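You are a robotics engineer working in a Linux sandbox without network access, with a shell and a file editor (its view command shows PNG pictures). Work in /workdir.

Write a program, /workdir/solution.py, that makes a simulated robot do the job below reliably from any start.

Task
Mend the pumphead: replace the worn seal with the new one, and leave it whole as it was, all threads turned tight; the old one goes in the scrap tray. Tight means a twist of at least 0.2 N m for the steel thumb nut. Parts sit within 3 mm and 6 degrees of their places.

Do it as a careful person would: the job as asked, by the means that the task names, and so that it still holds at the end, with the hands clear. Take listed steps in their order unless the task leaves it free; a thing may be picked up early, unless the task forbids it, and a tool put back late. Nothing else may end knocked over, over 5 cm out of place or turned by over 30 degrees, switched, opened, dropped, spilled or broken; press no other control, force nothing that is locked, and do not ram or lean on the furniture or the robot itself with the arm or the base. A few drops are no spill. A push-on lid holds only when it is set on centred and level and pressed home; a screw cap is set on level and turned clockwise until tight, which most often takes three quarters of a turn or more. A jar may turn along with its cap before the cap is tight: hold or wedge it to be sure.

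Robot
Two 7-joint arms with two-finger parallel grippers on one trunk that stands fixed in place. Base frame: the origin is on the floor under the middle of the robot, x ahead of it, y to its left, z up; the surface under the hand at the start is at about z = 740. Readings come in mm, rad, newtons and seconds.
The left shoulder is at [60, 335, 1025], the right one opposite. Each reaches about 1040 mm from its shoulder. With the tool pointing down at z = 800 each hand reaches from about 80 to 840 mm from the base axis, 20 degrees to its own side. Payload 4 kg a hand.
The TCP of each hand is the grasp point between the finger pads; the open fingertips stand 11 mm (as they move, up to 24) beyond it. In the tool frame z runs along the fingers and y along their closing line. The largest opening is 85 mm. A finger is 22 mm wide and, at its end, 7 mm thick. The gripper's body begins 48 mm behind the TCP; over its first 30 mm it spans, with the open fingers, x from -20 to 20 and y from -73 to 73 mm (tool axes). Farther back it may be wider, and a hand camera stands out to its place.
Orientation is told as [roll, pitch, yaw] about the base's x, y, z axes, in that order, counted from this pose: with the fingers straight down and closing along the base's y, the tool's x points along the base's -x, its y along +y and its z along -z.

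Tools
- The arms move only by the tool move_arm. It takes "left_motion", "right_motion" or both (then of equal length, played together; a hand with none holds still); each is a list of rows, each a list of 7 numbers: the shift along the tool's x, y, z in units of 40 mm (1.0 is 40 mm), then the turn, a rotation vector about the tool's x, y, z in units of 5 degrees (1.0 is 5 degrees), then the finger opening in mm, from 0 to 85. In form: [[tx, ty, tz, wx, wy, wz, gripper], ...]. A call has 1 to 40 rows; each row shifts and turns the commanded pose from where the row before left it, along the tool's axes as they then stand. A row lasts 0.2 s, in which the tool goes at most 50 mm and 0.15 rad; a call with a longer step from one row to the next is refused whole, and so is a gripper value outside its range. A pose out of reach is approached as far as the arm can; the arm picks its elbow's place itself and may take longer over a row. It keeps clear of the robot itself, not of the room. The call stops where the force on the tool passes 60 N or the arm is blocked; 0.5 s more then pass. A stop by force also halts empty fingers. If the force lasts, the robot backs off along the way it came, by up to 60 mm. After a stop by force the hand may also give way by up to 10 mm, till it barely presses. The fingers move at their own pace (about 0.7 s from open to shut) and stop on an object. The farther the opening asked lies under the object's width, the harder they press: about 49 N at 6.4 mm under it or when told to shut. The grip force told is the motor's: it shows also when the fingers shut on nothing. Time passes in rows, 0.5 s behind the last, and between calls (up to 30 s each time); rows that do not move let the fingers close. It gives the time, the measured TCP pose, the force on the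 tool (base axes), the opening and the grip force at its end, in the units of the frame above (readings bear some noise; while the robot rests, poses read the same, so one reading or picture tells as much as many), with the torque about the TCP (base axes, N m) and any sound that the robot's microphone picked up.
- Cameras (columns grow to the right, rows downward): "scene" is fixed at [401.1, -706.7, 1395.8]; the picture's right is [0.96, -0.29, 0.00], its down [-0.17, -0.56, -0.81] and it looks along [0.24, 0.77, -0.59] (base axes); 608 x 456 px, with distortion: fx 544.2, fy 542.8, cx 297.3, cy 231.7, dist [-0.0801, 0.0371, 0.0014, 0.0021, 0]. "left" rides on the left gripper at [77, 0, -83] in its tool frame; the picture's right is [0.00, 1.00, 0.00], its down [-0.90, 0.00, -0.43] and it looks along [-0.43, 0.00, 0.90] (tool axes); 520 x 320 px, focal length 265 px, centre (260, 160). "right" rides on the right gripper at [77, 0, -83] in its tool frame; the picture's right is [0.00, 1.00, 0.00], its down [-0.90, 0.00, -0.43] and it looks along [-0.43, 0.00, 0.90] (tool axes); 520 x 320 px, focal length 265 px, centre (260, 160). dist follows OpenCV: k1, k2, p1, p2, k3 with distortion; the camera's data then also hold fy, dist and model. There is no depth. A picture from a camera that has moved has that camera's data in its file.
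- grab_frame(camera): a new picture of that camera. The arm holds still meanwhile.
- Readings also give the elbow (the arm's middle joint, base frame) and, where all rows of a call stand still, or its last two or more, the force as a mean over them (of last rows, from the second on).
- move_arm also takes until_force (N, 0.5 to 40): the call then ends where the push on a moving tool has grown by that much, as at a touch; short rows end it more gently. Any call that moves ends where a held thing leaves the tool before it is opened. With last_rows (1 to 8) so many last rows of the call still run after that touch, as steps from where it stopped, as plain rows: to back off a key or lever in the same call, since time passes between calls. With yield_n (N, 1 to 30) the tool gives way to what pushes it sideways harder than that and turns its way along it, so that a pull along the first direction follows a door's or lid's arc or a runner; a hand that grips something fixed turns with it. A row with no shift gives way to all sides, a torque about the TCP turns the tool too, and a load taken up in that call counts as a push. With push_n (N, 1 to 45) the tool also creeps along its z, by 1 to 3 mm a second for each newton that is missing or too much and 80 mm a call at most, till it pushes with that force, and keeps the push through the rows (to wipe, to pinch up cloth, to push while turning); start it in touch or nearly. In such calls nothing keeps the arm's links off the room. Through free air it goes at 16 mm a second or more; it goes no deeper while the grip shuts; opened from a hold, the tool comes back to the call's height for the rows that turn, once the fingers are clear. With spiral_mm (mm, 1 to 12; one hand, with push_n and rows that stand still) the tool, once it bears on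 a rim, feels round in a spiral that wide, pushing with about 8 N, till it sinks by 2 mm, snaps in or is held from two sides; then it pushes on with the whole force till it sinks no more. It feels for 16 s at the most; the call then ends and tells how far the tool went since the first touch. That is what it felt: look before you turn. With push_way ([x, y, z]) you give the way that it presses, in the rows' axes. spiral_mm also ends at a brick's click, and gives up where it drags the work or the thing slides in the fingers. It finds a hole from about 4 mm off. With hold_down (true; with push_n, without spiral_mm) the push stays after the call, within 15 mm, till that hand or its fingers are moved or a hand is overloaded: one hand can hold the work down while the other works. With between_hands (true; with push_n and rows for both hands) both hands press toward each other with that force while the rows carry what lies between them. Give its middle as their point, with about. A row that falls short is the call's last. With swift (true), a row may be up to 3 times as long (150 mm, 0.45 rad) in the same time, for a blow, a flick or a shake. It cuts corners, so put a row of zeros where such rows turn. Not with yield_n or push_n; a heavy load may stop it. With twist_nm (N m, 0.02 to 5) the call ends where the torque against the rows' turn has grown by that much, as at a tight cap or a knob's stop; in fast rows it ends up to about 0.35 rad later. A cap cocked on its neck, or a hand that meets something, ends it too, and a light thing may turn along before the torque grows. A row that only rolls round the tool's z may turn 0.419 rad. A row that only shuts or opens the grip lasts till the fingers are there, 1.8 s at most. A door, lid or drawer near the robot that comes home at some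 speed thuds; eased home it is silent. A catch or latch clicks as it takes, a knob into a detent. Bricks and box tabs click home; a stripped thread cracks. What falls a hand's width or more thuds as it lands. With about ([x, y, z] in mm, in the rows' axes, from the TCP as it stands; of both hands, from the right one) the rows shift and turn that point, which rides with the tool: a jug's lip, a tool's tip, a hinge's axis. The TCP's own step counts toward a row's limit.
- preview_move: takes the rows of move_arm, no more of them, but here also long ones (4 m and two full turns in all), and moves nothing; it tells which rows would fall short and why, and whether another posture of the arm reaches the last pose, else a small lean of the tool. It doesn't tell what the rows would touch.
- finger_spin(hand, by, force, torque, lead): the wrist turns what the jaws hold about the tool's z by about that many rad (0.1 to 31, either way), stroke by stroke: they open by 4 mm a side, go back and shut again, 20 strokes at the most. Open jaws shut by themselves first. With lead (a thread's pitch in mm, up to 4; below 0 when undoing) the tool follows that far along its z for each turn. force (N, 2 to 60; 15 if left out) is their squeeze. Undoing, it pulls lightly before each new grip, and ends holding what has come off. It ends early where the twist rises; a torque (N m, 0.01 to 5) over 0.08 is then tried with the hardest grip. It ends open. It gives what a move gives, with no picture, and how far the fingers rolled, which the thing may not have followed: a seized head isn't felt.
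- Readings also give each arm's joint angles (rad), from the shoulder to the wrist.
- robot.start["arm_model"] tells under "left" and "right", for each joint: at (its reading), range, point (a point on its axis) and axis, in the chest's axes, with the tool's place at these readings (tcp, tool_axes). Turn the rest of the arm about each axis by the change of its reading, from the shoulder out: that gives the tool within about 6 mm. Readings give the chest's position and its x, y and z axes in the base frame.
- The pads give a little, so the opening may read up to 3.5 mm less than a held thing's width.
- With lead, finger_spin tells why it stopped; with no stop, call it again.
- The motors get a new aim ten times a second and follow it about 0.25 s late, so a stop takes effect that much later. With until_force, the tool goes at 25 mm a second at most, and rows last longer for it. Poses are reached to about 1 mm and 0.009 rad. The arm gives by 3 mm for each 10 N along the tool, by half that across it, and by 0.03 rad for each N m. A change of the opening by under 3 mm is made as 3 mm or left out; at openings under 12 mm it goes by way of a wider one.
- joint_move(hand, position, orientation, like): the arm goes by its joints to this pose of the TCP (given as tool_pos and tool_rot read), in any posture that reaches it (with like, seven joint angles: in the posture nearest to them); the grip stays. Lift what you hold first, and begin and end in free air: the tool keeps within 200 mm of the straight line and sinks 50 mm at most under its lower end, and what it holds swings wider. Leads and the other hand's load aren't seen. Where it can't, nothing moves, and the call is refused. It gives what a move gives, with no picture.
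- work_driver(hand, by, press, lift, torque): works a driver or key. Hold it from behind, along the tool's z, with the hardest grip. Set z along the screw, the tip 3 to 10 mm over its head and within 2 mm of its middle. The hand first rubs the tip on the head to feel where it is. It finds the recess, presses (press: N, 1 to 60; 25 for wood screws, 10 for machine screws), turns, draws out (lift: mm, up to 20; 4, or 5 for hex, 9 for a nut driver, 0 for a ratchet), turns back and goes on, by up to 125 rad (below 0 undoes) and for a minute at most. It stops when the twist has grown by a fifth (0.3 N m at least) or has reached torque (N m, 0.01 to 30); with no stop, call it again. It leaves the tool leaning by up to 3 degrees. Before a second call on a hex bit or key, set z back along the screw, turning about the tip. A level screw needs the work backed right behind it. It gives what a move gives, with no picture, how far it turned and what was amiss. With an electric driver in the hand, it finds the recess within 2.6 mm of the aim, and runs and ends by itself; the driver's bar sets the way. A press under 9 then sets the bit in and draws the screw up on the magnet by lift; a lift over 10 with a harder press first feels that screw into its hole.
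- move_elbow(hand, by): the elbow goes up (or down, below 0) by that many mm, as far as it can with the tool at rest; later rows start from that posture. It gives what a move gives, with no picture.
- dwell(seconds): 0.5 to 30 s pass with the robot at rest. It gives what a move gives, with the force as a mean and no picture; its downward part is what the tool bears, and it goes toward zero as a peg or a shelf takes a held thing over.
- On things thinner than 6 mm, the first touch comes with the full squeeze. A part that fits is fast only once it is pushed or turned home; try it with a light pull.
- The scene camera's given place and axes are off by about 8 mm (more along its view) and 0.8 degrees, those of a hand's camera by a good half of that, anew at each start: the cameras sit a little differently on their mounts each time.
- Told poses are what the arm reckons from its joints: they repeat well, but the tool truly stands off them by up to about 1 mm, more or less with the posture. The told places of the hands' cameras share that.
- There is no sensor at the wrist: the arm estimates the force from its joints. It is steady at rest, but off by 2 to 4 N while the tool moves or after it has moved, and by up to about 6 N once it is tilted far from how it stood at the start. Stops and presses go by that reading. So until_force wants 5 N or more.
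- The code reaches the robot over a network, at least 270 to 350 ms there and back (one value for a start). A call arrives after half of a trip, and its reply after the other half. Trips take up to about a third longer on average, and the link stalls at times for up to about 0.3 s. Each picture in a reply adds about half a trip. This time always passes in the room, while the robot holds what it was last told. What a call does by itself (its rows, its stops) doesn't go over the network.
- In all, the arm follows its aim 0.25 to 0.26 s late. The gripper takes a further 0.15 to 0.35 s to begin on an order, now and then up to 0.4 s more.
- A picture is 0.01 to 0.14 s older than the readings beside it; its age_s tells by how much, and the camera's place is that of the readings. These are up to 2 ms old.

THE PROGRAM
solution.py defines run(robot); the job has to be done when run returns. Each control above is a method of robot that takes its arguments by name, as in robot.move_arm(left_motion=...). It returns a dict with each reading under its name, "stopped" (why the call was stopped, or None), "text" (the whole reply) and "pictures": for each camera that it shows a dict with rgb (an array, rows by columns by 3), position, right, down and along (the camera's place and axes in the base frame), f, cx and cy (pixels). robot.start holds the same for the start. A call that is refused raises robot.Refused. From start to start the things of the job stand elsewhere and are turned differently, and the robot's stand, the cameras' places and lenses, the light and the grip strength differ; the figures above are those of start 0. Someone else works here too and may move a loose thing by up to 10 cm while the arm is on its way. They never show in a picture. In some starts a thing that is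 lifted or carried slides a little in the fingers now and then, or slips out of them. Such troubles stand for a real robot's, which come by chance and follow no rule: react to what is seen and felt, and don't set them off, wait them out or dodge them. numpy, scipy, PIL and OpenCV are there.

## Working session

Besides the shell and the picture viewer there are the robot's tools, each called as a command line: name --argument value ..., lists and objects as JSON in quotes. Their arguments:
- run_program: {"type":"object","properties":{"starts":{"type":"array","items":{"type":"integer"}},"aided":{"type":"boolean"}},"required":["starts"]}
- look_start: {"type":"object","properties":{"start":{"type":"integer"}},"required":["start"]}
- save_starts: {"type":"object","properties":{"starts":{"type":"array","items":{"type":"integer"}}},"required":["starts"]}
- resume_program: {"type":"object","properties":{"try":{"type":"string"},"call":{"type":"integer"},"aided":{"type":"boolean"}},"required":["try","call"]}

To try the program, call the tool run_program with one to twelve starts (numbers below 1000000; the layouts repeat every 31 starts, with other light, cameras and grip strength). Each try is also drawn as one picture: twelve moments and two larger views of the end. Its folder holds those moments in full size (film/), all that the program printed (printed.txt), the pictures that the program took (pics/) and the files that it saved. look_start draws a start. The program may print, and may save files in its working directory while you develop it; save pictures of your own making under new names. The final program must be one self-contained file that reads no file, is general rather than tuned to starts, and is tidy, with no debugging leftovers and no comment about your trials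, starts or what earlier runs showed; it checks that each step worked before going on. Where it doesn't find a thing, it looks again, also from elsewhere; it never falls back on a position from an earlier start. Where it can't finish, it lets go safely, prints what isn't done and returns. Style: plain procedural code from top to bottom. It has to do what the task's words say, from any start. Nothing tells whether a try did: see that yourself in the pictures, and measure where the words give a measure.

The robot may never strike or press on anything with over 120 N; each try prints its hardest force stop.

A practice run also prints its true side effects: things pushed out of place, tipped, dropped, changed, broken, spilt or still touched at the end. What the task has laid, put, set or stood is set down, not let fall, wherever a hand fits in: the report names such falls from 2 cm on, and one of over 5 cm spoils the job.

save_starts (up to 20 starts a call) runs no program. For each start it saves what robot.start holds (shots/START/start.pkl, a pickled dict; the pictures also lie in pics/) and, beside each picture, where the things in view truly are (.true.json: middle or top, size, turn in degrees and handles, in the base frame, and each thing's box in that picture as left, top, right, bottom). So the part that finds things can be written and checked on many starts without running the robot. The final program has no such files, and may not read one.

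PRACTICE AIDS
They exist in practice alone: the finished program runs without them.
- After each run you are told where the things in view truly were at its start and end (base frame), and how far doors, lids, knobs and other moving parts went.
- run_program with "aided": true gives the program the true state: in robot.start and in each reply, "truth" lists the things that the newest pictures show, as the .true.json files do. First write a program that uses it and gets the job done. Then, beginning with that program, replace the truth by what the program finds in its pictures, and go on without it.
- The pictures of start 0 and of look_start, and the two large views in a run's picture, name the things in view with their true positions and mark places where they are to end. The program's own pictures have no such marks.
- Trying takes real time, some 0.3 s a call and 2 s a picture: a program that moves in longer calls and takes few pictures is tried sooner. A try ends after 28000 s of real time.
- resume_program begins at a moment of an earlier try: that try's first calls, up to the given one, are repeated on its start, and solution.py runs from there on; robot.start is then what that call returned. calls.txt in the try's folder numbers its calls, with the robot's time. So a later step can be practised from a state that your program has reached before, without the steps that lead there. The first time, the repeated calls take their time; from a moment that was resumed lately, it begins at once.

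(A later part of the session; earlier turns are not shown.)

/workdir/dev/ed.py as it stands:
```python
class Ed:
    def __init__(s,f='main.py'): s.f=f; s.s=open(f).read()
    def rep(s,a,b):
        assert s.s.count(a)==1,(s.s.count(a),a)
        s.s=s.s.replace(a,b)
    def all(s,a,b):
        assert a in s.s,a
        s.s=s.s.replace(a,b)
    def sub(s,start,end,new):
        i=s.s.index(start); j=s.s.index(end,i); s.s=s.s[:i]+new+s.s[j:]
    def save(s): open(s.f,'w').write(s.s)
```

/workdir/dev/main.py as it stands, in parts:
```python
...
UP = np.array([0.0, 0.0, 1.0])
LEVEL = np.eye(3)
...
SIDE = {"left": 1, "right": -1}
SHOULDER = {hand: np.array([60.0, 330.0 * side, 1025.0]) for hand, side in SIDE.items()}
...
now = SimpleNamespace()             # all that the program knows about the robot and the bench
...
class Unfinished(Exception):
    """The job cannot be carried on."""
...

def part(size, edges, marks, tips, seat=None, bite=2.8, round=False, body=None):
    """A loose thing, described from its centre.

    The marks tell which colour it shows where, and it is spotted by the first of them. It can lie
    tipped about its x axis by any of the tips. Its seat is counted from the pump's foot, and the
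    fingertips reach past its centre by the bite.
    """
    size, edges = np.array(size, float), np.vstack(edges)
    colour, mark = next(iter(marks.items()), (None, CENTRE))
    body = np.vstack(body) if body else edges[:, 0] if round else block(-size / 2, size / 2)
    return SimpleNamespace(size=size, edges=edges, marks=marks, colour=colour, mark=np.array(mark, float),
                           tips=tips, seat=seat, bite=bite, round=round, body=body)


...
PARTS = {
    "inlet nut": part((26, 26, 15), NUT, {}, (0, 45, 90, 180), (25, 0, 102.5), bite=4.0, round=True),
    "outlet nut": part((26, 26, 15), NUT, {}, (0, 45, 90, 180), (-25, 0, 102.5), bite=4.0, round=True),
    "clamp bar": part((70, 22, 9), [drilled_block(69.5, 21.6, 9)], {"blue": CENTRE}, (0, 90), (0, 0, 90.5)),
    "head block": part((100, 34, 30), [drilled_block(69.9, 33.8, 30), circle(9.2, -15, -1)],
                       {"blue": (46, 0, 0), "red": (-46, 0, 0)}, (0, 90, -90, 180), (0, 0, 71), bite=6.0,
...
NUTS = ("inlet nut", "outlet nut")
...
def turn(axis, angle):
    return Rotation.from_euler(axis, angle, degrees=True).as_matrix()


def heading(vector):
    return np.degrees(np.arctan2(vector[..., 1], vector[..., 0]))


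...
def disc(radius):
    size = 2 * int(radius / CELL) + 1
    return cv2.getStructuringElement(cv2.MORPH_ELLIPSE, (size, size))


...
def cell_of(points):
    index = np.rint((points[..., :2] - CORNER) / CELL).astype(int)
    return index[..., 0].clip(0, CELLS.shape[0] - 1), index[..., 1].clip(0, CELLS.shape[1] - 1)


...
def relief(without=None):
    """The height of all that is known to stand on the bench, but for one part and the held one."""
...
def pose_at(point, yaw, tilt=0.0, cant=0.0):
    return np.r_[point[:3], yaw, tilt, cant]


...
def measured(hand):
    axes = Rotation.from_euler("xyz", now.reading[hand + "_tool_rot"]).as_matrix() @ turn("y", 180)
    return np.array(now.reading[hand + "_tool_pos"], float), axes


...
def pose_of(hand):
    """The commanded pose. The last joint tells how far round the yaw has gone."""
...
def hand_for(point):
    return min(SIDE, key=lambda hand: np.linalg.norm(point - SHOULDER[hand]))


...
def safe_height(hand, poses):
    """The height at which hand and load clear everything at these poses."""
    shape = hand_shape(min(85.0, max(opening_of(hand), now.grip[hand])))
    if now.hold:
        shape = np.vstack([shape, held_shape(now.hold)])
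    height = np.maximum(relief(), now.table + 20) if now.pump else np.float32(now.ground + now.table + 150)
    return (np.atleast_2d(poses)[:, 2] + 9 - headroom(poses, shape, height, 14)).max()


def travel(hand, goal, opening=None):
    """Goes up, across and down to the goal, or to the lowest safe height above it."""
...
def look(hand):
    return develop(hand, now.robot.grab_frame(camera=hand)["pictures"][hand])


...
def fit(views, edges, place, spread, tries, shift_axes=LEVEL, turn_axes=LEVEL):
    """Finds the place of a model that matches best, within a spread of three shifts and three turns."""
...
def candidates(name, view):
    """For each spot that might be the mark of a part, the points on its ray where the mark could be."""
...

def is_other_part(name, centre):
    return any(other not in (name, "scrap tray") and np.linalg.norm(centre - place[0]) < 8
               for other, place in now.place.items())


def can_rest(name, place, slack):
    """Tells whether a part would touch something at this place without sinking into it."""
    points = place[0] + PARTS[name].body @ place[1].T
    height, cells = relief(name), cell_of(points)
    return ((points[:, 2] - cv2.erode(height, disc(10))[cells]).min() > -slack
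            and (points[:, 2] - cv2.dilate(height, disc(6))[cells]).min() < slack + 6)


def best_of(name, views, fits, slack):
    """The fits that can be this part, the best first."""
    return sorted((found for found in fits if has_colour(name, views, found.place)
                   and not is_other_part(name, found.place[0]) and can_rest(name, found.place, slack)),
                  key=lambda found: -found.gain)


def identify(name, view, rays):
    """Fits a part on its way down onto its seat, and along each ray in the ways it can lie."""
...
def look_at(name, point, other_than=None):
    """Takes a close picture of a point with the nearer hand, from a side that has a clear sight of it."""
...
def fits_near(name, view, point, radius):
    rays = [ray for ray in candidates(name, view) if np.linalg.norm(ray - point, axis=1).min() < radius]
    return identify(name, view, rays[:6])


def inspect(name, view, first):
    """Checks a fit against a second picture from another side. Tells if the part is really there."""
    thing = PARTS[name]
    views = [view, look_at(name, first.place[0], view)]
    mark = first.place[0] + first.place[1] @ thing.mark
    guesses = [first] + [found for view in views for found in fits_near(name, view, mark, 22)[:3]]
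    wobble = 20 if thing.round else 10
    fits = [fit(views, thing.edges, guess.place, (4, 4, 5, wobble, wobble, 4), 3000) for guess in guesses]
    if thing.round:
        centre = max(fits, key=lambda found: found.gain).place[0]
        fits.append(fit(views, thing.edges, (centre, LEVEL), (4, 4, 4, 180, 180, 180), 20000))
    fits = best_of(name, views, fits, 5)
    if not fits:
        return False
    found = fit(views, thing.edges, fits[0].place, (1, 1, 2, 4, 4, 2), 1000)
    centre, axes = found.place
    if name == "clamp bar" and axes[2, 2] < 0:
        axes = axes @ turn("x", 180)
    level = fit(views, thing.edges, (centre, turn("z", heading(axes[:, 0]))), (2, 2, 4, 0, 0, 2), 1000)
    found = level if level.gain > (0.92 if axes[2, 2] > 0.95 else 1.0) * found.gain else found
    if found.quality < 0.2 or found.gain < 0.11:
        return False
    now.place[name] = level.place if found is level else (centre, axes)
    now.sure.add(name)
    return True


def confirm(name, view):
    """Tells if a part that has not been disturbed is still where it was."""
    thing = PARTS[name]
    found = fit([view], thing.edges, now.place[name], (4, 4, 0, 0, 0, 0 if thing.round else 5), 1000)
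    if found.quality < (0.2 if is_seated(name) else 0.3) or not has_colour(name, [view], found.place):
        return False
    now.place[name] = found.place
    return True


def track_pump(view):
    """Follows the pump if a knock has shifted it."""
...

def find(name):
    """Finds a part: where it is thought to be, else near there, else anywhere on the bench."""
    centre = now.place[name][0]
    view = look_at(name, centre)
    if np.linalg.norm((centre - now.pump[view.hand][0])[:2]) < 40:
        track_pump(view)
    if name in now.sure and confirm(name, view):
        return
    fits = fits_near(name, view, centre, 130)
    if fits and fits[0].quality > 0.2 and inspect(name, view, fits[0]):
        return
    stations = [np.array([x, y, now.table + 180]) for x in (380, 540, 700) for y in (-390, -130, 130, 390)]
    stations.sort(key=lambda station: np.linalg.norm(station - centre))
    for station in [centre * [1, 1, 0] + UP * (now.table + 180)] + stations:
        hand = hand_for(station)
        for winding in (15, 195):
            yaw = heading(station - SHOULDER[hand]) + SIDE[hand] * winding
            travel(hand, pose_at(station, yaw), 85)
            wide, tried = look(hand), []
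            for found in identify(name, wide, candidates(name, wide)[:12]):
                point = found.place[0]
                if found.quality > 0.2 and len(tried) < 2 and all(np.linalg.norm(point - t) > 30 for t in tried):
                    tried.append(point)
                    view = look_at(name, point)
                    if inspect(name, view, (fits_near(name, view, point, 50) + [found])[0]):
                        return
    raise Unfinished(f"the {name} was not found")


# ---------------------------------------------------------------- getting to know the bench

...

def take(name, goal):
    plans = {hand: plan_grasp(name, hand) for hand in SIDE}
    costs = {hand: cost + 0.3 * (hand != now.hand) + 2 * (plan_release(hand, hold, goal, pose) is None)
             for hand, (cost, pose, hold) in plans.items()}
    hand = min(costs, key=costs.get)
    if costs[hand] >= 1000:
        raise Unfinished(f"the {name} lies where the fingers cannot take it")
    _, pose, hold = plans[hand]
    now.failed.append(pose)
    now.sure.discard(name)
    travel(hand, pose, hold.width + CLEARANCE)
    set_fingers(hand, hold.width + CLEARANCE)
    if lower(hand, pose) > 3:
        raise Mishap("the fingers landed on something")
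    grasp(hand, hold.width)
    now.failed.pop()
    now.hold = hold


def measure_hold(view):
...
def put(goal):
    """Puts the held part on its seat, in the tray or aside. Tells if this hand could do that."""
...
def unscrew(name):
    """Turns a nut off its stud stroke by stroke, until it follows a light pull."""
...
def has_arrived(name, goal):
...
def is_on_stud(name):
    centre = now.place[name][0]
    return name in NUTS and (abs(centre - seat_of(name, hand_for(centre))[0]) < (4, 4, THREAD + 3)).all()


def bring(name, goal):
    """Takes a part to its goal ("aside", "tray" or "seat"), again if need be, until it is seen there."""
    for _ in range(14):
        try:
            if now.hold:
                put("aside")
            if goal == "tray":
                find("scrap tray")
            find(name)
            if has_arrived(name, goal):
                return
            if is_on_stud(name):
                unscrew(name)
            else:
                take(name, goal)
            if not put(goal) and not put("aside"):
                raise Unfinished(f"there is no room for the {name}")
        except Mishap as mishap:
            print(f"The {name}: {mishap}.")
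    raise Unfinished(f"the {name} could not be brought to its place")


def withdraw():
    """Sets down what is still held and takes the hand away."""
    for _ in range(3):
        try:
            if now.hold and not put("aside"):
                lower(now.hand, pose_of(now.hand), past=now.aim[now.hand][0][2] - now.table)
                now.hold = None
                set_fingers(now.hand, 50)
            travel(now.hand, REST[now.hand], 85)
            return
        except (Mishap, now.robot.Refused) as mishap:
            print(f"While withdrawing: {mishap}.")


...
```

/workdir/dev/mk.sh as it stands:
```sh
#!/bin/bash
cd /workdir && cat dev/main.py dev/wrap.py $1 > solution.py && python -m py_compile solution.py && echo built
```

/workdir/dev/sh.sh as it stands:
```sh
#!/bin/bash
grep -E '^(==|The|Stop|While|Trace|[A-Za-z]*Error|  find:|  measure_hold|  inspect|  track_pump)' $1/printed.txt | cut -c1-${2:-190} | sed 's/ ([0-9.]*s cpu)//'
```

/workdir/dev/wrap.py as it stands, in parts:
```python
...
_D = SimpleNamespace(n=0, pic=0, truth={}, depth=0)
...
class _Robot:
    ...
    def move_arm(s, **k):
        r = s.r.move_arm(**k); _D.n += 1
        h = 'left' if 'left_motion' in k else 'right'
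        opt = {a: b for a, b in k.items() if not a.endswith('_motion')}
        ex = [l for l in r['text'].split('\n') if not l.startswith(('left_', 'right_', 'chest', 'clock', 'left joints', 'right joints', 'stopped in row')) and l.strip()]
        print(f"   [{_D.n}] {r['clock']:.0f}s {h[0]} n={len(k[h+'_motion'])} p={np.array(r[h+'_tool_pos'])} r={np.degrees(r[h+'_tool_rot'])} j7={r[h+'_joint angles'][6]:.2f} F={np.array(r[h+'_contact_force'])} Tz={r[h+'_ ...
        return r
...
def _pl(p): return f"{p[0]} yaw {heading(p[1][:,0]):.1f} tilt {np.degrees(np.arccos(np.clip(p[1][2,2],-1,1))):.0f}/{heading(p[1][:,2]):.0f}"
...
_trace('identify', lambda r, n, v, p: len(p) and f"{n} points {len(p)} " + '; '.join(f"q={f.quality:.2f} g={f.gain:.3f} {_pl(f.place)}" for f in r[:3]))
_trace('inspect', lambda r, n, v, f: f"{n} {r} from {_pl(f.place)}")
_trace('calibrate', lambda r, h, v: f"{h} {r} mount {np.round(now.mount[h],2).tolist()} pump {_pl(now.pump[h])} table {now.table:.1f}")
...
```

```bash
cd /workdir/dev && cp main.py main_v3.py && cat > /tmp/e.py <<'E'
from ed import Ed
e=Ed()
e.sub('def is_other_part','def best_of','''def is_other_part(name, centre):
    return any(np.linalg.norm(centre - place[0]) < (14 if name in NUTS and other in NUTS else 8)
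               for other, place in now.place.items() if other not in (name, "scrap tray"))


def can_rest(name, place, slack):
    """Tells whether a part would be borne by something at this place without sinking into it."""
    points = place[0] + PARTS[name].body @ place[1].T
    height, cells = relief(name), cell_of(points)
    below = cv2.dilate(height, disc(slack / 2))[cell_of(place[0])]
    return (place[0][2] - below < PARTS[name].size[0] / 2 + slack
            and (points[:, 2] - cv2.erode(height, disc(10))[cells]).min() > -slack
            and (points[:, 2] - cv2.dilate(height, disc(6))[cells]).min() < slack + 6)


''')
e.sub('def inspect','def confirm','''def inspect(name, view, first):
    """Fits a part anew with a second picture from another side. Gives None if nothing is there."""
    thing = PARTS[name]
    views = [view, look_at(name, first.place[0], view)]
    mark = first.place[0] + first.place[1] @ thing.mark
    guesses = [first] + [found for view in views for found in fits_near(name, view, mark, 22)[:3]]
    wobble = 20 if thing.round else 10
    fits = [fit(views, thing.edges, guess.place, (4, 4, 5, wobble, wobble, 4), 3000) for guess in guesses]
    if thing.round:
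        centre = max(fits, key=lambda found: found.gain).place[0]
        fits.append(fit(views, thing.edges, (centre, LEVEL), (4, 4, 4, 180, 180, 180), 20000))
    fits = best_of(name, views, fits, 5)
    if not fits:
        return None
    found = fit(views, thing.edges, fits[0].place, (1, 1, 2, 4, 4, 2), 1000)
    centre, axes = found.place
    if name == "clamp bar" and axes[2, 2] < 0:
        found.place = centre, axes = centre, axes @ turn("x", 180)
    level = fit(views, thing.edges, (centre, turn("z", heading(axes[:, 0]))), (2, 2, 4, 0, 0, 2), 1000)
    found = level if level.gain > (0.92 if axes[2, 2] > 0.95 else 1.0) * found.gain else found
    return found if found.quality > 0.2 and found.gain > 0.1 else None


''')
e.sub('def find(name)','# ---------------------------------------------------------------- getting to know','''def search(name, view, centre):
    """Yields what inspections find: first in the given view, then from stations ever farther away."""
    fits = [found for found in fits_near(name, view, centre, 130) if found.quality > 0.2]
    if fits:
        yield inspect(name, view, fits[0])
    stations = [np.array([x, y, now.table + 180]) for x in (380, 540, 700) for y in (-390, -130, 130, 390)]
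    stations.sort(key=lambda station: np.linalg.norm(station - centre))
    for station in [centre * [1, 1, 0] + UP * (now.table + 180)] + stations:
        hand = hand_for(station)
        for winding in (15, 195):
            yaw = heading(station - SHOULDER[hand]) + SIDE[hand] * winding
            travel(hand, pose_at(station, yaw), 85)
            wide, tried = look(hand), []
            for found in identify(name, wide, candidates(name, wide)[:12]):
                point = found.place[0]
                if found.quality > 0.2 and len(tried) < 2 and all(np.linalg.norm(point - t) > 30 for t in tried):
                    tried.append(point)
                    view = look_at(name, point)
                    yield inspect(name, view, (fits_near(name, view, point, 50) + [found])[0])


def find(name):
    """Finds a part where it is thought to be, or else searches. A faint fit counts only if none is clear."""
    centre = now.place[name][0]
    view = look_at(name, centre)
    if np.linalg.norm((centre - now.pump[view.hand][0])[:2]) < 40:
        track_pump(view)
    if name in now.sure and confirm(name, view):
        return
    fits = []
    for found in filter(None, search(name, view, centre)):
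        fits.append(found)
        if found.gain > 0.135:
            break
    if not fits:
        raise Unfinished(f"the {name} was not found")
    now.place[name] = max(fits, key=lambda found: found.gain).place
    now.sure.add(name)


''')
e.rep('np.maximum(relief(), now.table + 20)','np.maximum(relief(), now.table + 30)')
e.rep('seat=None, bite=2.8,','seat=None, bite=2.3,')
e.rep('''def take(name, goal):
    plans''','''def take(name, goal):
    """Grips a part with the hand that does it best. Tells if there is any way to get at it."""
    plans''')
e.rep('''    if costs[hand] >= 1000:
        raise Unfinished(f"the {name} lies where the fingers cannot take it")
''','''    if costs[hand] >= 1000:
        return False
''')
e.rep('''    now.failed.pop()
    now.hold = hold
''','''    now.failed.pop()
    now.hold = hold
    return True
''')
e.sub('def bring','def withdraw','''def bring(name, goal):
    """Takes a part to its goal ("aside", "tray" or "seat"), again if need be, until it is seen there.

    One that has only fallen into its place is taken up and set down properly.
    """
    set_down = False
    for _ in range(14):
        try:
            if now.hold:
                put("aside")
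            if goal == "tray":
                find("scrap tray")
            find(name)
            if has_arrived(name, goal) and (set_down or goal == "aside"):
                return
            set_down = False
            if is_on_stud(name):
                unscrew(name)
            elif not take(name, goal):
                if has_arrived(name, goal):
                    return
                raise Unfinished(f"the {name} lies where the fingers cannot take it")
            set_down = put(goal)
            if not set_down and not put("aside"):
                raise Unfinished(f"there is no room for the {name}")
        except Mishap as mishap:
            print(f"The {name}: {mishap}.")
    raise Unfinished(f"the {name} could not be brought to its place")


''')
e.save()
w=Ed('wrap.py')
w.rep('''f"{n} {r} from {_pl(f.place)}")''','''f"{n} {r and 'q=%.2f g=%.3f %s' % (r.quality, r.gain, _pl(r.place))} from {f.place[0]}")''')
w.save()
E
PYTHONPATH=. python /tmp/e.py && cat > drill.py <<'E'

# ======== drop drill (development only) ========
_DROP = SimpleNamespace(rng=None, count={}, P=0.55, most=1)
_glide = glide
def glide(hand, goal, step=30.0):
    if _DROP.rng is None:
        _DROP.rng = np.random.default_rng(int(now.robot.start['pictures']['left']['rgb'].sum()) + _SEED)
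    start = pose_of(hand)
    if now.hold and step == 20 and np.linalg.norm((goal - start)[:2]) > 40:
        key = (now.hold.name, _D.step)
        if _DROP.count.get(key, 0) < _DROP.most and _DROP.rng.random() < _DROP.P:
            _DROP.count[key] = _DROP.count.get(key, 0) + 1
            f = _DROP.rng.random()
            _glide(hand, start + (goal - start) * f, step)
            print(f"DRILL drop {key} at {measured(hand)[0]} pump {now.pump[hand][0]}")
            now.robot.move_arm(**{hand + '_motion': [[0, 0, 0, 0, 0, 0, float(now.hold.width + 12)]] * 3})
            now.robot.move_arm(**{hand + '_motion': [[0, 0, 0, 0, 0, 0, 0]] * 2})
    return _glide(hand, goal, step)
_bring2 = bring
def bring(name, goal):
    _D.step = goal
    return _bring2(name, goal)
_SEED = 1
E
cat > sm.sh <<'E'
#!/bin/bash
# one line per run
for d in "$@"; do echo "$(basename $d): $(grep -E "^(The|Stop|While|Trace|[A-Za-z]*Error)" $d/printed.txt | cut -c1-90 | sed 's/The seal is replaced.*/OK/; s/: it slipped out of the fingers/:SLIP/; s/: the fingers did not close on it/:NOGRIP/; s/^The //' | tr '\n' ' ') | none $(grep -c 'inspect.*None' $d/printed.txt) oor $(grep -c 'out of reach' $d/printed.txt) pics $(grep -c 'picture' $d/printed.txt)"; done
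E
bash mk.sh dev/drill.py
```

```text
built
```

run_program --starts '[24,26,27,28,29,30]' --aided true

```text
start 24: the program ran to its end; ended at 2744 s after 772 calls; force stops 0; side effects: none; picture: runs/024_start24/film.png
truly, at the start (base frame, mm): wash housing middle [638.0, 50.0, 789.0], turned -90.0 degrees; seal middle [464.0, 236.0, 744.0], turned 76.0 degrees; steel head block middle [638.0, 50.0, 811.0], turned -90.0 degrees; clamp bar middle [638.0, 50.0, 830.0], turned -90.0 degrees; steel thumb nut middle [638.0, 75.0, 842.0], turned -90.0 degrees; steel thumb nut middle [638.0, 25.0, 842.0], turned -90.0 degrees; scrap top [651.0, -174.0, 744.0], turned -95.0 degrees; dark parts board middle [664.0, 263.0, 746.0], turned -97.0 degrees; scrap tray middle [651.0, -174.0, 751.0], turned -95.0 degrees
truly, at the end (base frame, mm): wash housing middle [639.0, 50.0, 789.0], turned -90.0 degrees; backup ring middle [638.0, 50.0, 800.0], turned -94.0 degrees; seal middle [638.0, 50.0, 808.0], turned 91.0 degrees; steel head block middle [400.0, -36.0, 757.0], turned -121.0 degrees; clamp bar middle [595.0, 6.0, 752.0], turned -87.0 degrees; steel thumb nut middle [539.0, 79.0, 747.0], turned 26.0 degrees; steel thumb nut middle [540.0, 20.0, 747.0], turned 135.0 degrees; red fitting middle [452.0, 687.0, 747.0], turned 90.0 degrees; dark parts board middle [664.0, 263.0, 746.0], turned -97.0 degrees; manifold lid middle [638.0, -760.0, 768.0], turned 180.0 degrees
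                                                                                                                                                                                                                                                                                                                                                                                                                                                                                                                                                                                                                                                                                                                                                                                                                                                                                                                                                                                                                                                                                                                                                                                                                                                                                                                                                                                                                                                                                                                                                                                                                                                                                                                                                                                                                                                                                                                                                                                                                                                                                                                                                                                                                                                                                                                                                                                                                                                                                                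                                                                                                  .

start 26: the program ran to its end; ended at 1566 s after 527 calls; force stops 0; side effects: ph nut1 on the floor; picture: runs/024_start26/film.png
truly, at the start (base frame, mm): wash housing middle [638.0, -150.0, 789.0], turned -90.0 degrees; seal middle [421.0, -90.0, 744.0], turned -95.0 degrees; steel head block middle [638.0, -150.0, 811.0], turned -90.0 degrees; clamp bar middle [638.0, -150.0, 830.0], turned -90.0 degrees; steel thumb nut middle [638.0, -125.0, 842.0], turned -90.0 degrees; steel thumb nut middle [638.0, -175.0, 842.0], turned -90.0 degrees; scrap top [490.0, -294.0, 744.0], turned 38.0 degrees; scrap tray middle [490.0, -294.0, 751.0], turned 38.0 degrees; dark parts board middle [560.0, 70.0, 746.0], turned -88.0 degrees
truly, at the end (base frame, mm): wash housing middle [638.0, -150.0, 789.0], turned -90.0 degrees; steel head block middle [638.0, -149.0, 811.0], turned -90.0 degrees; clamp bar middle [639.0, -150.0, 831.0], turned -90.0 degrees; steel thumb nut middle [539.0, -121.0, 747.0], turned -88.0 degrees; worn seal middle [490.0, -296.0, 748.0], turned -94.0 degrees; scrap top [488.0, -296.0, 744.0], turned 40.0 degrees; red fitting middle [452.0, 487.0, 747.0], turned 90.0 degrees; scrap tray middle [488.0, -296.0, 751.0], turned 40.0 degrees
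                                                                                                                                                                                                                                                                                                                                                                                                                                                                                                                                                                                                                                                                                                                                                                                                                                                                                                                                                                                                                                                                                                                                                                                                                                                                                                                                                                                                                                                                                                                                                                                                                                                                                                                                                                                                                                                                                                                                                                                                                                                                                                                                                                                                                                                                                                                                                                                                                                                                                                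                                                                                                  .

start 27: the program ran to its end; ended at 1350 s after 348 calls; force stops 0; side effects: none; picture: runs/024_start27/film.png
truly, at the start (base frame, mm): wash housing middle [638.0, 50.0, 789.0], turned -90.0 degrees; seal middle [492.0, 158.0, 744.0], turned 138.0 degrees; steel head block middle [638.0, 50.0, 811.0], turned -90.0 degrees; clamp bar middle [638.0, 50.0, 830.0], turned -90.0 degrees; steel thumb nut middle [638.0, 75.0, 842.0], turned -90.0 degrees; steel thumb nut middle [638.0, 25.0, 842.0], turned -90.0 degrees; scrap top [717.0, -100.0, 744.0], turned -95.0 degrees; dark parts board middle [594.0, 288.0, 746.0], turned -83.0 degrees; scrap tray middle [717.0, -100.0, 751.0], turned -95.0 degrees; pump leaflet middle [865.0, 203.0, 873.0], turned -76.0 degrees
truly, at the end (base frame, mm): wash housing middle [638.0, 50.0, 789.0], turned -89.0 degrees; steel head block middle [638.0, 50.0, 811.0], turned -90.0 degrees; clamp bar middle [549.0, -8.0, 751.0], turned 152.0 degrees; steel thumb nut middle [547.0, 133.0, 747.0], turned 114.0 degrees; steel thumb nut middle [554.0, 22.0, 747.0], turned 148.0 degrees; worn seal middle [717.0, -99.0, 748.0], turned -66.0 degrees; scrap top [717.0, -100.0, 744.0], turned -95.0 degrees; dark parts board middle [594.0, 288.0, 746.0], turned -83.0 degrees; manifold lid middle [638.0, -760.0, 768.0], turned -180.0 degrees
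                                                                                                                                                                                                                                                                                                                                                                                                                                                                                                                                                                                                                                                                                                                                                                                                                                                                                                                                                                                                                                                                                                                                                                                                                                                                                                                                                                                                                                                                                                                                                                                                                                                                                                                                                                                                                                                                                                                                                                                                                                                                                                                                                                                                                                                                                                                                                                                                                                                                                                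                                                                                                  .

start 28: the program ran to its end; ended at 998 s after 283 calls; force stops 0; side effects: none; picture: runs/024_start28/film.png
truly, at the start (base frame, mm): wash housing middle [638.0, 50.0, 789.0], turned -90.0 degrees; seal middle [437.0, 127.0, 744.0], turned 175.0 degrees; steel head block middle [638.0, 50.0, 811.0], turned -90.0 degrees; clamp bar middle [638.0, 50.0, 830.0], turned -90.0 degrees; steel thumb nut middle [638.0, 75.0, 842.0], turned -90.0 degrees; steel thumb nut middle [638.0, 25.0, 842.0], turned -90.0 degrees; scrap top [635.0, -129.0, 744.0], turned -87.0 degrees; dark parts board middle [557.0, 301.0, 746.0], turned -116.0 degrees; scrap tray middle [635.0, -129.0, 751.0], turned -87.0 degrees; pump leaflet middle [860.0, 122.0, 873.0], turned -101.0 degrees
truly, at the end (base frame, mm): wash housing middle [638.0, 50.0, 789.0], turned -91.0 degrees; backup ring middle [638.0, 50.0, 800.0], turned -85.0 degrees; seal middle [437.0, 127.0, 744.0], turned 175.0 degrees; steel head block middle [549.0, 26.0, 757.0], turned -109.0 degrees; clamp bar middle [520.0, 120.0, 744.0], turned -90.0 degrees; steel thumb nut middle [594.0, 73.0, 755.0], turned -176.0 degrees; steel thumb nut middle [483.0, 66.0, 747.0], turned 11.0 degrees; worn seal middle [638.0, 50.0, 808.0], turned -85.0 degrees; scrap top [635.0, -129.0, 744.0], turned -87.0 degrees; dark parts board middle [557.0, 301.0, 746.0], turned -116.0 degrees; manifold lid middle [638.0, -760.0, 768.0], turned 180.0 degrees
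                                                                                                                                                                                                                                                                                                                                                                                                                                                                                                                                                                                                                                                                                                                                                                                                                                                                                                                                                                                                                                                                                                                                                                                                                                                                                                                                                                                                                                                                                                                                                                                                                                                                                                                                                                                                                                                                                                                                                                                                                                                                                                                                                                                                                                                                                                                                                                                                                                                                                                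                                                                                                  .

start 29: the program ran to its end; ended at 1473 s after 515 calls; force stops 0; side effects: none; picture: runs/024_start29/film.png
truly, at the start (base frame, mm): wash housing middle [688.0, 0.0, 789.0], turned -90.0 degrees; seal middle [500.0, 293.0, 744.0], turned -52.0 degrees; steel head block middle [688.0, 0.0, 811.0], turned -90.0 degrees; clamp bar middle [688.0, 0.0, 830.0], turned -90.0 degrees; steel thumb nut middle [688.0, 25.0, 842.0], turned -90.0 degrees; steel thumb nut middle [688.0, -25.0, 842.0], turned -90.0 degrees; scrap top [714.0, -142.0, 744.0], turned -79.0 degrees; scrap tray middle [714.0, -142.0, 751.0], turned -79.0 degrees; dark parts board middle [713.0, 203.0, 746.0], turned -80.0 degrees
truly, at the end (base frame, mm): wash housing middle [688.0, 0.0, 789.0], turned -90.0 degrees; backup ring middle [688.0, 0.0, 800.0], turned -89.0 degrees; seal middle [688.0, 0.0, 808.0], turned -47.0 degrees; steel head block middle [481.0, -60.0, 755.0], turned -133.0 degrees; clamp bar middle [560.0, 71.0, 744.0], turned -90.0 degrees; steel thumb nut middle [625.0, 88.0, 747.0], turned -98.0 degrees; worn seal middle [715.0, -142.0, 748.0], turned -85.0 degrees; scrap top [714.0, -142.0, 744.0], turned -79.0 degrees; red fitting middle [502.0, 637.0, 747.0], turned 90.0 degrees
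                                                                                                                                                                                                                                                                                                                                                                                                                                                                                                                                                                                                                                                                                                                                                                                                                                                                                                                                                                                                                                                                                                                                                                                                                                                                                                                                                                                                                                                                                                                                                                                                                                                                                                                                                                                                                                                                                                                                                                                                                                                                                                                                                                                                                                                                                                                                                                                                                                                                                                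                                                                                                  .

start 30: the program ran to its end; ended at 1462 s after 521 calls; force stops 0; side effects: none; picture: runs/024_start30/film.png
truly, at the start (base frame, mm): wash housing middle [638.0, 50.0, 789.0], turned -90.0 degrees; seal middle [548.0, -20.0, 744.0], turned 102.0 degrees; steel head block middle [638.0, 50.0, 811.0], turned -90.0 degrees; clamp bar middle [638.0, 50.0, 830.0], turned -90.0 degrees; steel thumb nut middle [638.0, 75.0, 842.0], turned -90.0 degrees; steel thumb nut middle [638.0, 25.0, 842.0], turned -90.0 degrees; scrap top [595.0, -138.0, 744.0], turned -81.0 degrees; scrap tray middle [595.0, -138.0, 751.0], turned -81.0 degrees; dark parts board middle [661.0, 230.0, 746.0], turned -95.0 degrees
truly, at the end (base frame, mm): wash housing middle [639.0, 50.0, 789.0], turned -90.0 degrees; steel head block middle [638.0, 50.0, 811.0], turned -89.0 degrees; clamp bar middle [638.0, 50.0, 830.0], turned -89.0 degrees; steel thumb nut middle [638.0, 75.0, 842.0], turned 137.0 degrees; steel thumb nut middle [638.0, 25.0, 842.0], turned 171.0 degrees; worn seal middle [595.0, -139.0, 748.0], turned -95.0 degrees; scrap top [595.0, -138.0, 744.0], turned -81.0 degrees; dark parts board middle [661.0, 230.0, 746.0], turned -95.0 degrees; manifold lid middle [638.0, -760.0, 768.0], turned -180.0 degrees
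                                                                                                                                                                                                                                                                                                                                                                                                                                                                                                                                                                                                                                                                                                                                                                                                                                                                                                                                                                                                                                                                                                                                                                                                                                                                                                                                                                                                                                                                                                                                                                                                                                                                                                                                                                                                                                                                                                                                                                                                                                                                                                                                                                                                                                                                                                                                                                                                                                                                                                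                                                                                                  .
```

```bash
cd /workdir; for s in 24 26 27 28 29 30; do echo "--- $s"; grep -E "^(DRILL|The|Stop|While|Trace|[A-Za-z]*Error)|^  find:" runs/024_start$s/printed.txt | grep -v "find: scrap" | awk '/^  find/{ if(p) print; p=0; next} {print; p=1}' | cut -c1-150 | sed 's/ ([0-9.]*s cpu)//; s/ err .*//; s/ pump \[.*//' | grep -v "slipped out"; done
```

```text
--- 24
DRILL drop ('clamp bar', 'aside') at [595.7   5.9 882.3]
  find: clamp bar [597.8   7.1 746.8] yaw 92.6 tilt 0/0 TRUE [595.   6. 752.] yaw -87.0 tilt 0
DRILL drop ('worn seal', 'tray') at [640.9  15.5 882.5]
  find: worn seal [608.6 -91.  744.7] yaw -76.6 tilt 173/-116 TRUE [609. -91. 744.] yaw 42.0 tilt 180
DRILL drop ('head block', 'seat') at [593.8  -0.8 889.1]
  find: head block [338.8 -38.3 757.7] yaw 94.6 tilt 90/-175 TRUE [339. -38. 757.] yaw -85.0 tilt 90
Stopped: the head block could not be brought to its place. Not done: head block (seat), clamp bar (seat), outlet nut (seat), inlet nut (seat).
--- 26
  find: clamp bar [ 639.  -149.4  830. ] yaw -90.2 tilt 0/0 TRUE [ 638. -150.  831.] yaw -90.0 tilt 0
DRILL drop ('worn seal', 'tray') at [ 565.4 -221.2  883.9]
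  find: worn seal [ 563.1 -220.8  745.4] yaw -5.6 tilt 0/0 TRUE [ 563. -221.  744.] yaw -105.0 tilt 0
DRILL drop ('head block', 'seat') at [ 491.1 -168.1  889.3]
  find: head block [ 491.5 -171.8  755.9] yaw 91.7 tilt 0/0 TRUE [ 491. -172.  755.] yaw -88.0 tilt 0
DRILL drop ('clamp bar', 'seat') at [ 640.3 -251.5  882.9]
  find: clamp bar [ 640.8 -254.6  747.6] yaw 81.4 tilt 11/-42 TRUE [ 641. -255.  749.] yaw -98.0 tilt 7
DRILL drop ('outlet nut', 'seat') at [ 586.  -177.9  884.2]
  find: outlet nut [ 617.  -128.9  788.3] yaw -43.8 tilt 121/-179 TRUE [ 539. -121.  747.] yaw -88.0 tilt 0
Stopped: the outlet nut lies where the fingers cannot take it. Not done: outlet nut (seat), inlet nut (seat).
--- 27
DRILL drop ('inlet nut', 'aside') at [630.9  74.3 884.8]
  find: inlet nut [545.7 132.3 745.5] yaw -1.2 tilt 178/5 TRUE [547. 133. 747.] yaw 114.0 tilt 180
DRILL drop ('outlet nut', 'aside') at [558.2  20.7 885.6]
  find: outlet nut [552.9  19.6 747.2] yaw 0.5 tilt 0/0 TRUE [555.  21. 747.] yaw 149.0 tilt 0
DRILL drop ('clamp bar', 'aside') at [587.6  -1.4 883. ]
  find: clamp bar [547.9  -7.8 750.8] yaw -27.4 tilt 90/-117 TRUE [549.  -8. 751.] yaw 152.0 tilt 90
  find: head block [636.1  49.7 811.2] yaw 89.8 tilt 0/0 TRUE [637.  51. 811.] yaw -90.0 tilt 0
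DRILL drop ('new seal', 'seat') at [556.4 108.9 882.2]
  find: new seal [555.3 109.5 742.7] yaw -0.5 tilt 0/0 TRUE [557. 110. 744.] yaw 117.0 tilt 0
DRILL drop ('head block', 'seat') at [636.6  48.6 889.3]
  find: head block [636.6  49.  810.9] yaw 89.5 tilt 0/0 TRUE [638.  50. 811.] yaw -90.0 tilt 0
Stopped: the clamp bar lies where the fingers cannot take it. Not done: clamp bar (seat), outlet nut (seat), inlet nut (seat).
--- 28
DRILL drop ('inlet nut', 'aside') at [594.4  73.5 884.9]
  find: inlet nut [593.6  72.6 755.1] yaw 4.9 tilt 0/0 TRUE [594.  73. 755.] yaw -176.0 tilt 0
DRILL drop ('head block', 'aside') at [616.2  33.5 889. ]
Stopped: the head block was not found. Not done: head block (aside), worn seal (tray), new seal (seat), head block (seat), clamp bar (seat), outlet nu
--- 29
DRILL drop ('inlet nut', 'aside') at [627.4  16.1 885.3]
  find: inlet nut [626.8  20.3 748. ] yaw -98.5 tilt 0/0 TRUE [625.  20. 747.] yaw -82.0 tilt 0
  find: outlet nut [589.3 -41.2 747. ] yaw 6.1 tilt 0/0 TRUE [589. -41. 747.] yaw -123.0 tilt 0
DRILL drop ('head block', 'aside') at [598.7 -97.4 888.9]
  find: head block [603.9 -92.6 755. ] yaw 60.2 tilt 0/0 TRUE [603. -93. 755.] yaw -120.0 tilt 0
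DRILL drop ('new seal', 'seat') at [574.7 180.  882.7]
  find: new seal [573.9 178.7 744.9] yaw 91.7 tilt 0/0 TRUE [573. 179. 744.] yaw -43.0 tilt 0
DRILL drop ('head block', 'seat') at [672.1 -18.6 888.6]
  find: head block [606.4  -4.9 755.5] yaw 130.6 tilt 179/25 TRUE [606.  -5. 755.] yaw -50.0 tilt 180
  find: head block [483.8 -45.4 754.7] yaw 20.8 tilt 180/-148 TRUE [483. -45. 755.] yaw -160.0 tilt 180
Stopped: the head block could not be brought to its place. Not done: head block (seat), clamp bar (seat), outlet nut (seat), inlet nut (seat).
--- 30
DRILL drop ('inlet nut', 'aside') at [540.3  69.3 885.3]
  find: inlet nut [539.  108.4 747.8] yaw 4.1 tilt 179/-142 TRUE [538. 109. 747.] yaw 156.0 tilt 180
DRILL drop ('head block', 'aside') at [588.8  88.  888.7]
  find: head block [446.2  87.9 755.8] yaw 78.8 tilt 0/0 TRUE [445.  89. 755.] yaw -102.0 tilt 0
DRILL drop ('new seal', 'seat') at [573.6  -0.4 883.3]
  find: new seal [491.6 -29.7 745.4] yaw 60.6 tilt 0/0 TRUE [492. -30. 744.] yaw 104.0 tilt 0
The seal is replaced, the nuts are tight and the worn seal lies in the scrap tray.
```

```bash
cd /workdir && for s in 24 29; do echo "--- $s"; sed -n '/DRILL drop (.head block., .seat/,$p' runs/024_start$s/printed.txt | grep -E "^  find|plan_grasp|measure_hold|lower:|plan_release" | awk '/plan_release/{last=$0; next} /lower/{if(last&&m)print last; m=0; next} /measure_hold/{m=1} {print}' | cut -c1-140 | sed 's/ ([0-9.]*s cpu)//; s/ err .*//; s/head block //' | head -22; done; echo --- 27;  sed -n '/== clamp bar -> seat/,$p' runs/024_start27/printed.txt | grep -E "^  find|plan_grasp" | cut -c1-170
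```

```text
--- 24
  find: [338.8 -38.3 757.7] yaw 94.6 tilt 90/-175 TRUE [339. -38. 757.] yaw -85.0 tilt 90
  plan_grasp: left cost 0.12 pose [338.8 -38.3 775.2  94.6   0.    0. ] off [ 0.   0.  17.5] lean -1 facing 0 tip -90
  plan_grasp: right cost 0.11 pose [ 338.8  -38.3  775.2 -265.4    0.     0. ] off [ 0.   0.  17.5] lean -1 facing 0 tip -90 (0.0
  measure_hold: off [ 0.   0.  17.5] lean -0.5 TRUE [410. -40. 803.] yaw -120.0 tilt 33
  plan_release: right aside [ 432.8  -57.3  776.2 -300.    -0.5   57. ]
  find: [402.9 -42.1 756.1] yaw 60.4 tilt 91/150 TRUE [403. -42. 757.] yaw -120.0 tilt 90
  plan_grasp: left cost 0.02 pose [402.9 -42.1 773.6  60.4   0.    0. ] off [ 0.   0.  17.5] lean 0 facing 0 tip -90
  plan_grasp: right cost 0.03 pose [ 402.9  -42.1  773.6 -119.6    0.     0. ] off [ 0.   0.  17.5] lean -0 facing 180 tip -90 (0
  measure_hold: off [ 0.   0.  17.5] lean -0.2 TRUE [412. -40. 804.] yaw -120.0 tilt 33
  plan_release: right aside [ 432.7  -57.4  776.1 -120.    -0.2  -57. ]
  find: [404.  -41.7 755.9] yaw 62.5 tilt 90/152 TRUE [405. -41. 757.] yaw -118.0 tilt 90
  plan_grasp: left cost 0.11 pose [404.  -41.7 773.5  62.5   0.    0. ] off [ 0.   0.  17.5] lean 1 facing 0 tip -90
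  plan_grasp: right cost 0.33 pose [ 404.   -41.7  773.5 -117.5    0.     0. ] off [ 0.   0.  17.5] lean -1 facing 180 tip -90 (0
  measure_hold: off [ 0.   0.  17.5] lean -1.0 TRUE [412. -40. 805.] yaw -120.0 tilt 33
  plan_release: right aside [ 432.6  -57.5  776.3 -120.    -1.   -57. ]
  find: [400.9 -37.2 755.7] yaw 60.1 tilt 90/150 TRUE [402. -37. 757.] yaw -120.0 tilt 90
  plan_grasp: left cost 0.11 pose [400.9 -37.2 773.2  60.1   0.    0. ] off [ 0.   0.  17.5] lean 1 facing 0 tip -90
  plan_grasp: right cost 0.33 pose [ 400.9  -37.2  773.2 -119.9    0.     0. ] off [ 0.   0.  17.5] lean -1 facing 180 tip -90 (0
  measure_hold: off [ 0.   0.  17.5] lean -1.1 TRUE [412. -40. 804.] yaw -120.0 tilt 33
  plan_release: right aside [ 432.6  -57.5  776.3 -120.    -1.1  -57. ]
  find: [401.5 -36.9 754.7] yaw 61.9 tilt 91/152 TRUE [403. -37. 757.] yaw -118.0 tilt 90
  plan_grasp: left cost 0.05 pose [401.5 -36.9 772.3  61.9   0.    0. ] off [ 0.   0.  17.5] lean 0 facing 0 tip -90
--- 29
  find: [606.4  -4.9 755.5] yaw 130.6 tilt 179/25 TRUE [606.  -5. 755.] yaw -50.0 tilt 180
  plan_grasp: left cost 15.35 pose [606.4  -4.9 780.1 130.6   0.    0. ] off [ 0.  -0.  24.6] lean 0 facing 0 tip 180
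  plan_grasp: right cost 15.24 pose [606.4  -4.9 780.1 -49.4   0.    0. ] off [ 0.  -0.  24.6] lean -0 facing 180 tip 180 (0.0s c
  measure_hold: off [ 0.5 -0.  24.6] lean -0.1 TRUE [490. -29. 801.] yaw -105.0 tilt 123
  plan_release: right aside [ 449.9  -15.3  777.8 -104.7   -0.1   57. ]
  find: [497.7 -27.1 754.4] yaw 70.6 tilt 179/-160 TRUE [497. -27. 755.] yaw -110.0 tilt 180
  plan_grasp: left cost 0.07 pose [497.7 -27.1 771.5  70.6   0.    0. ] off [-0.   0.  17.1] lean 0 facing 0 tip -180
  plan_grasp: right cost 0.13 pose [ 497.7  -27.1  771.5 -109.4    0.     0. ] off [-0.   0.  17.1] lean -0 facing 180 tip -180 (
  measure_hold: off [-0.2  0.  17.1] lean -0.5 TRUE [491. -30. 805.] yaw -135.0 tilt 123
  plan_release: right aside [ 500.3  -50.   777.9 -134.7   -0.5  -57. ]
  find: [483.7 -28.5 754.2] yaw 40.9 tilt 179/-132 TRUE [483. -28. 755.] yaw -139.0 tilt 180
  plan_grasp: left cost 0.11 pose [483.7 -28.5 771.3  40.9   0.    0. ] off [ 0.   0.  17.1] lean 1 facing 0 tip 180
  plan_grasp: right cost 0.20 pose [ 483.7  -28.5  771.3 -139.1    0.     0. ] off [ 0.   0.  17.1] lean -1 facing 180 tip 180 (0
  measure_hold: off [-0.2 -0.  17.1] lean -0.7 TRUE [479. -30. 804.] yaw -134.0 tilt 123
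  plan_release: right aside [ 459.8   -9.8  777.9 -134.7   -0.7   57. ]
  find: [484.9 -30.8 754.4] yaw 52.8 tilt 180/-132 TRUE [484. -30. 755.] yaw -128.0 tilt 180
  plan_grasp: left cost 0.04 pose [484.9 -30.8 771.5  52.8   0.    0. ] off [ 0.   0.  17.1] lean 0 facing 0 tip -180
  plan_grasp: right cost 0.14 pose [ 484.9  -30.8  771.5 -127.2    0.     0. ] off [ 0.   0.  17.1] lean -0 facing 180 tip -180 (
  measure_hold: off [-0.6  0.  17.1] lean -0.2 TRUE [481. -31. 805.] yaw -135.0 tilt 123
  plan_release: right aside [ 500.6  -49.7  777.8 -134.7   -0.2  -57. ]
  find: [481.3 -29.7 754.8] yaw 46.4 tilt 179/-97 TRUE [480. -30. 755.] yaw -134.0 tilt 180
  plan_grasp: left cost 0.08 pose [481.3 -29.7 771.9  46.4   0.    0. ] off [ 0.   0.  17.1] lean 1 facing 0 tip 180
--- 27
  find: clamp bar [548.4  -7.8 750.5] yaw 152.6 tilt 90/63 TRUE [549.  -8. 751.] yaw 152.0 tilt 90 err [-0.6  0.2 -0.5] (9.1s cpu)
  plan_grasp: clamp bar left cost 1036.67 pose [548.4  -7.8 780.4 152.6   0.    0. ] off [ 0. -0. 30.] lean -1 facing 0 tip 90 (0.0s cpu)
  plan_grasp: clamp bar right cost 1036.56 pose [548.4  -7.8 780.4 -27.4   0.    0. ] off [ 0. -0. 30.] lean 1 facing 180 tip 90 (0.0s cpu)
```

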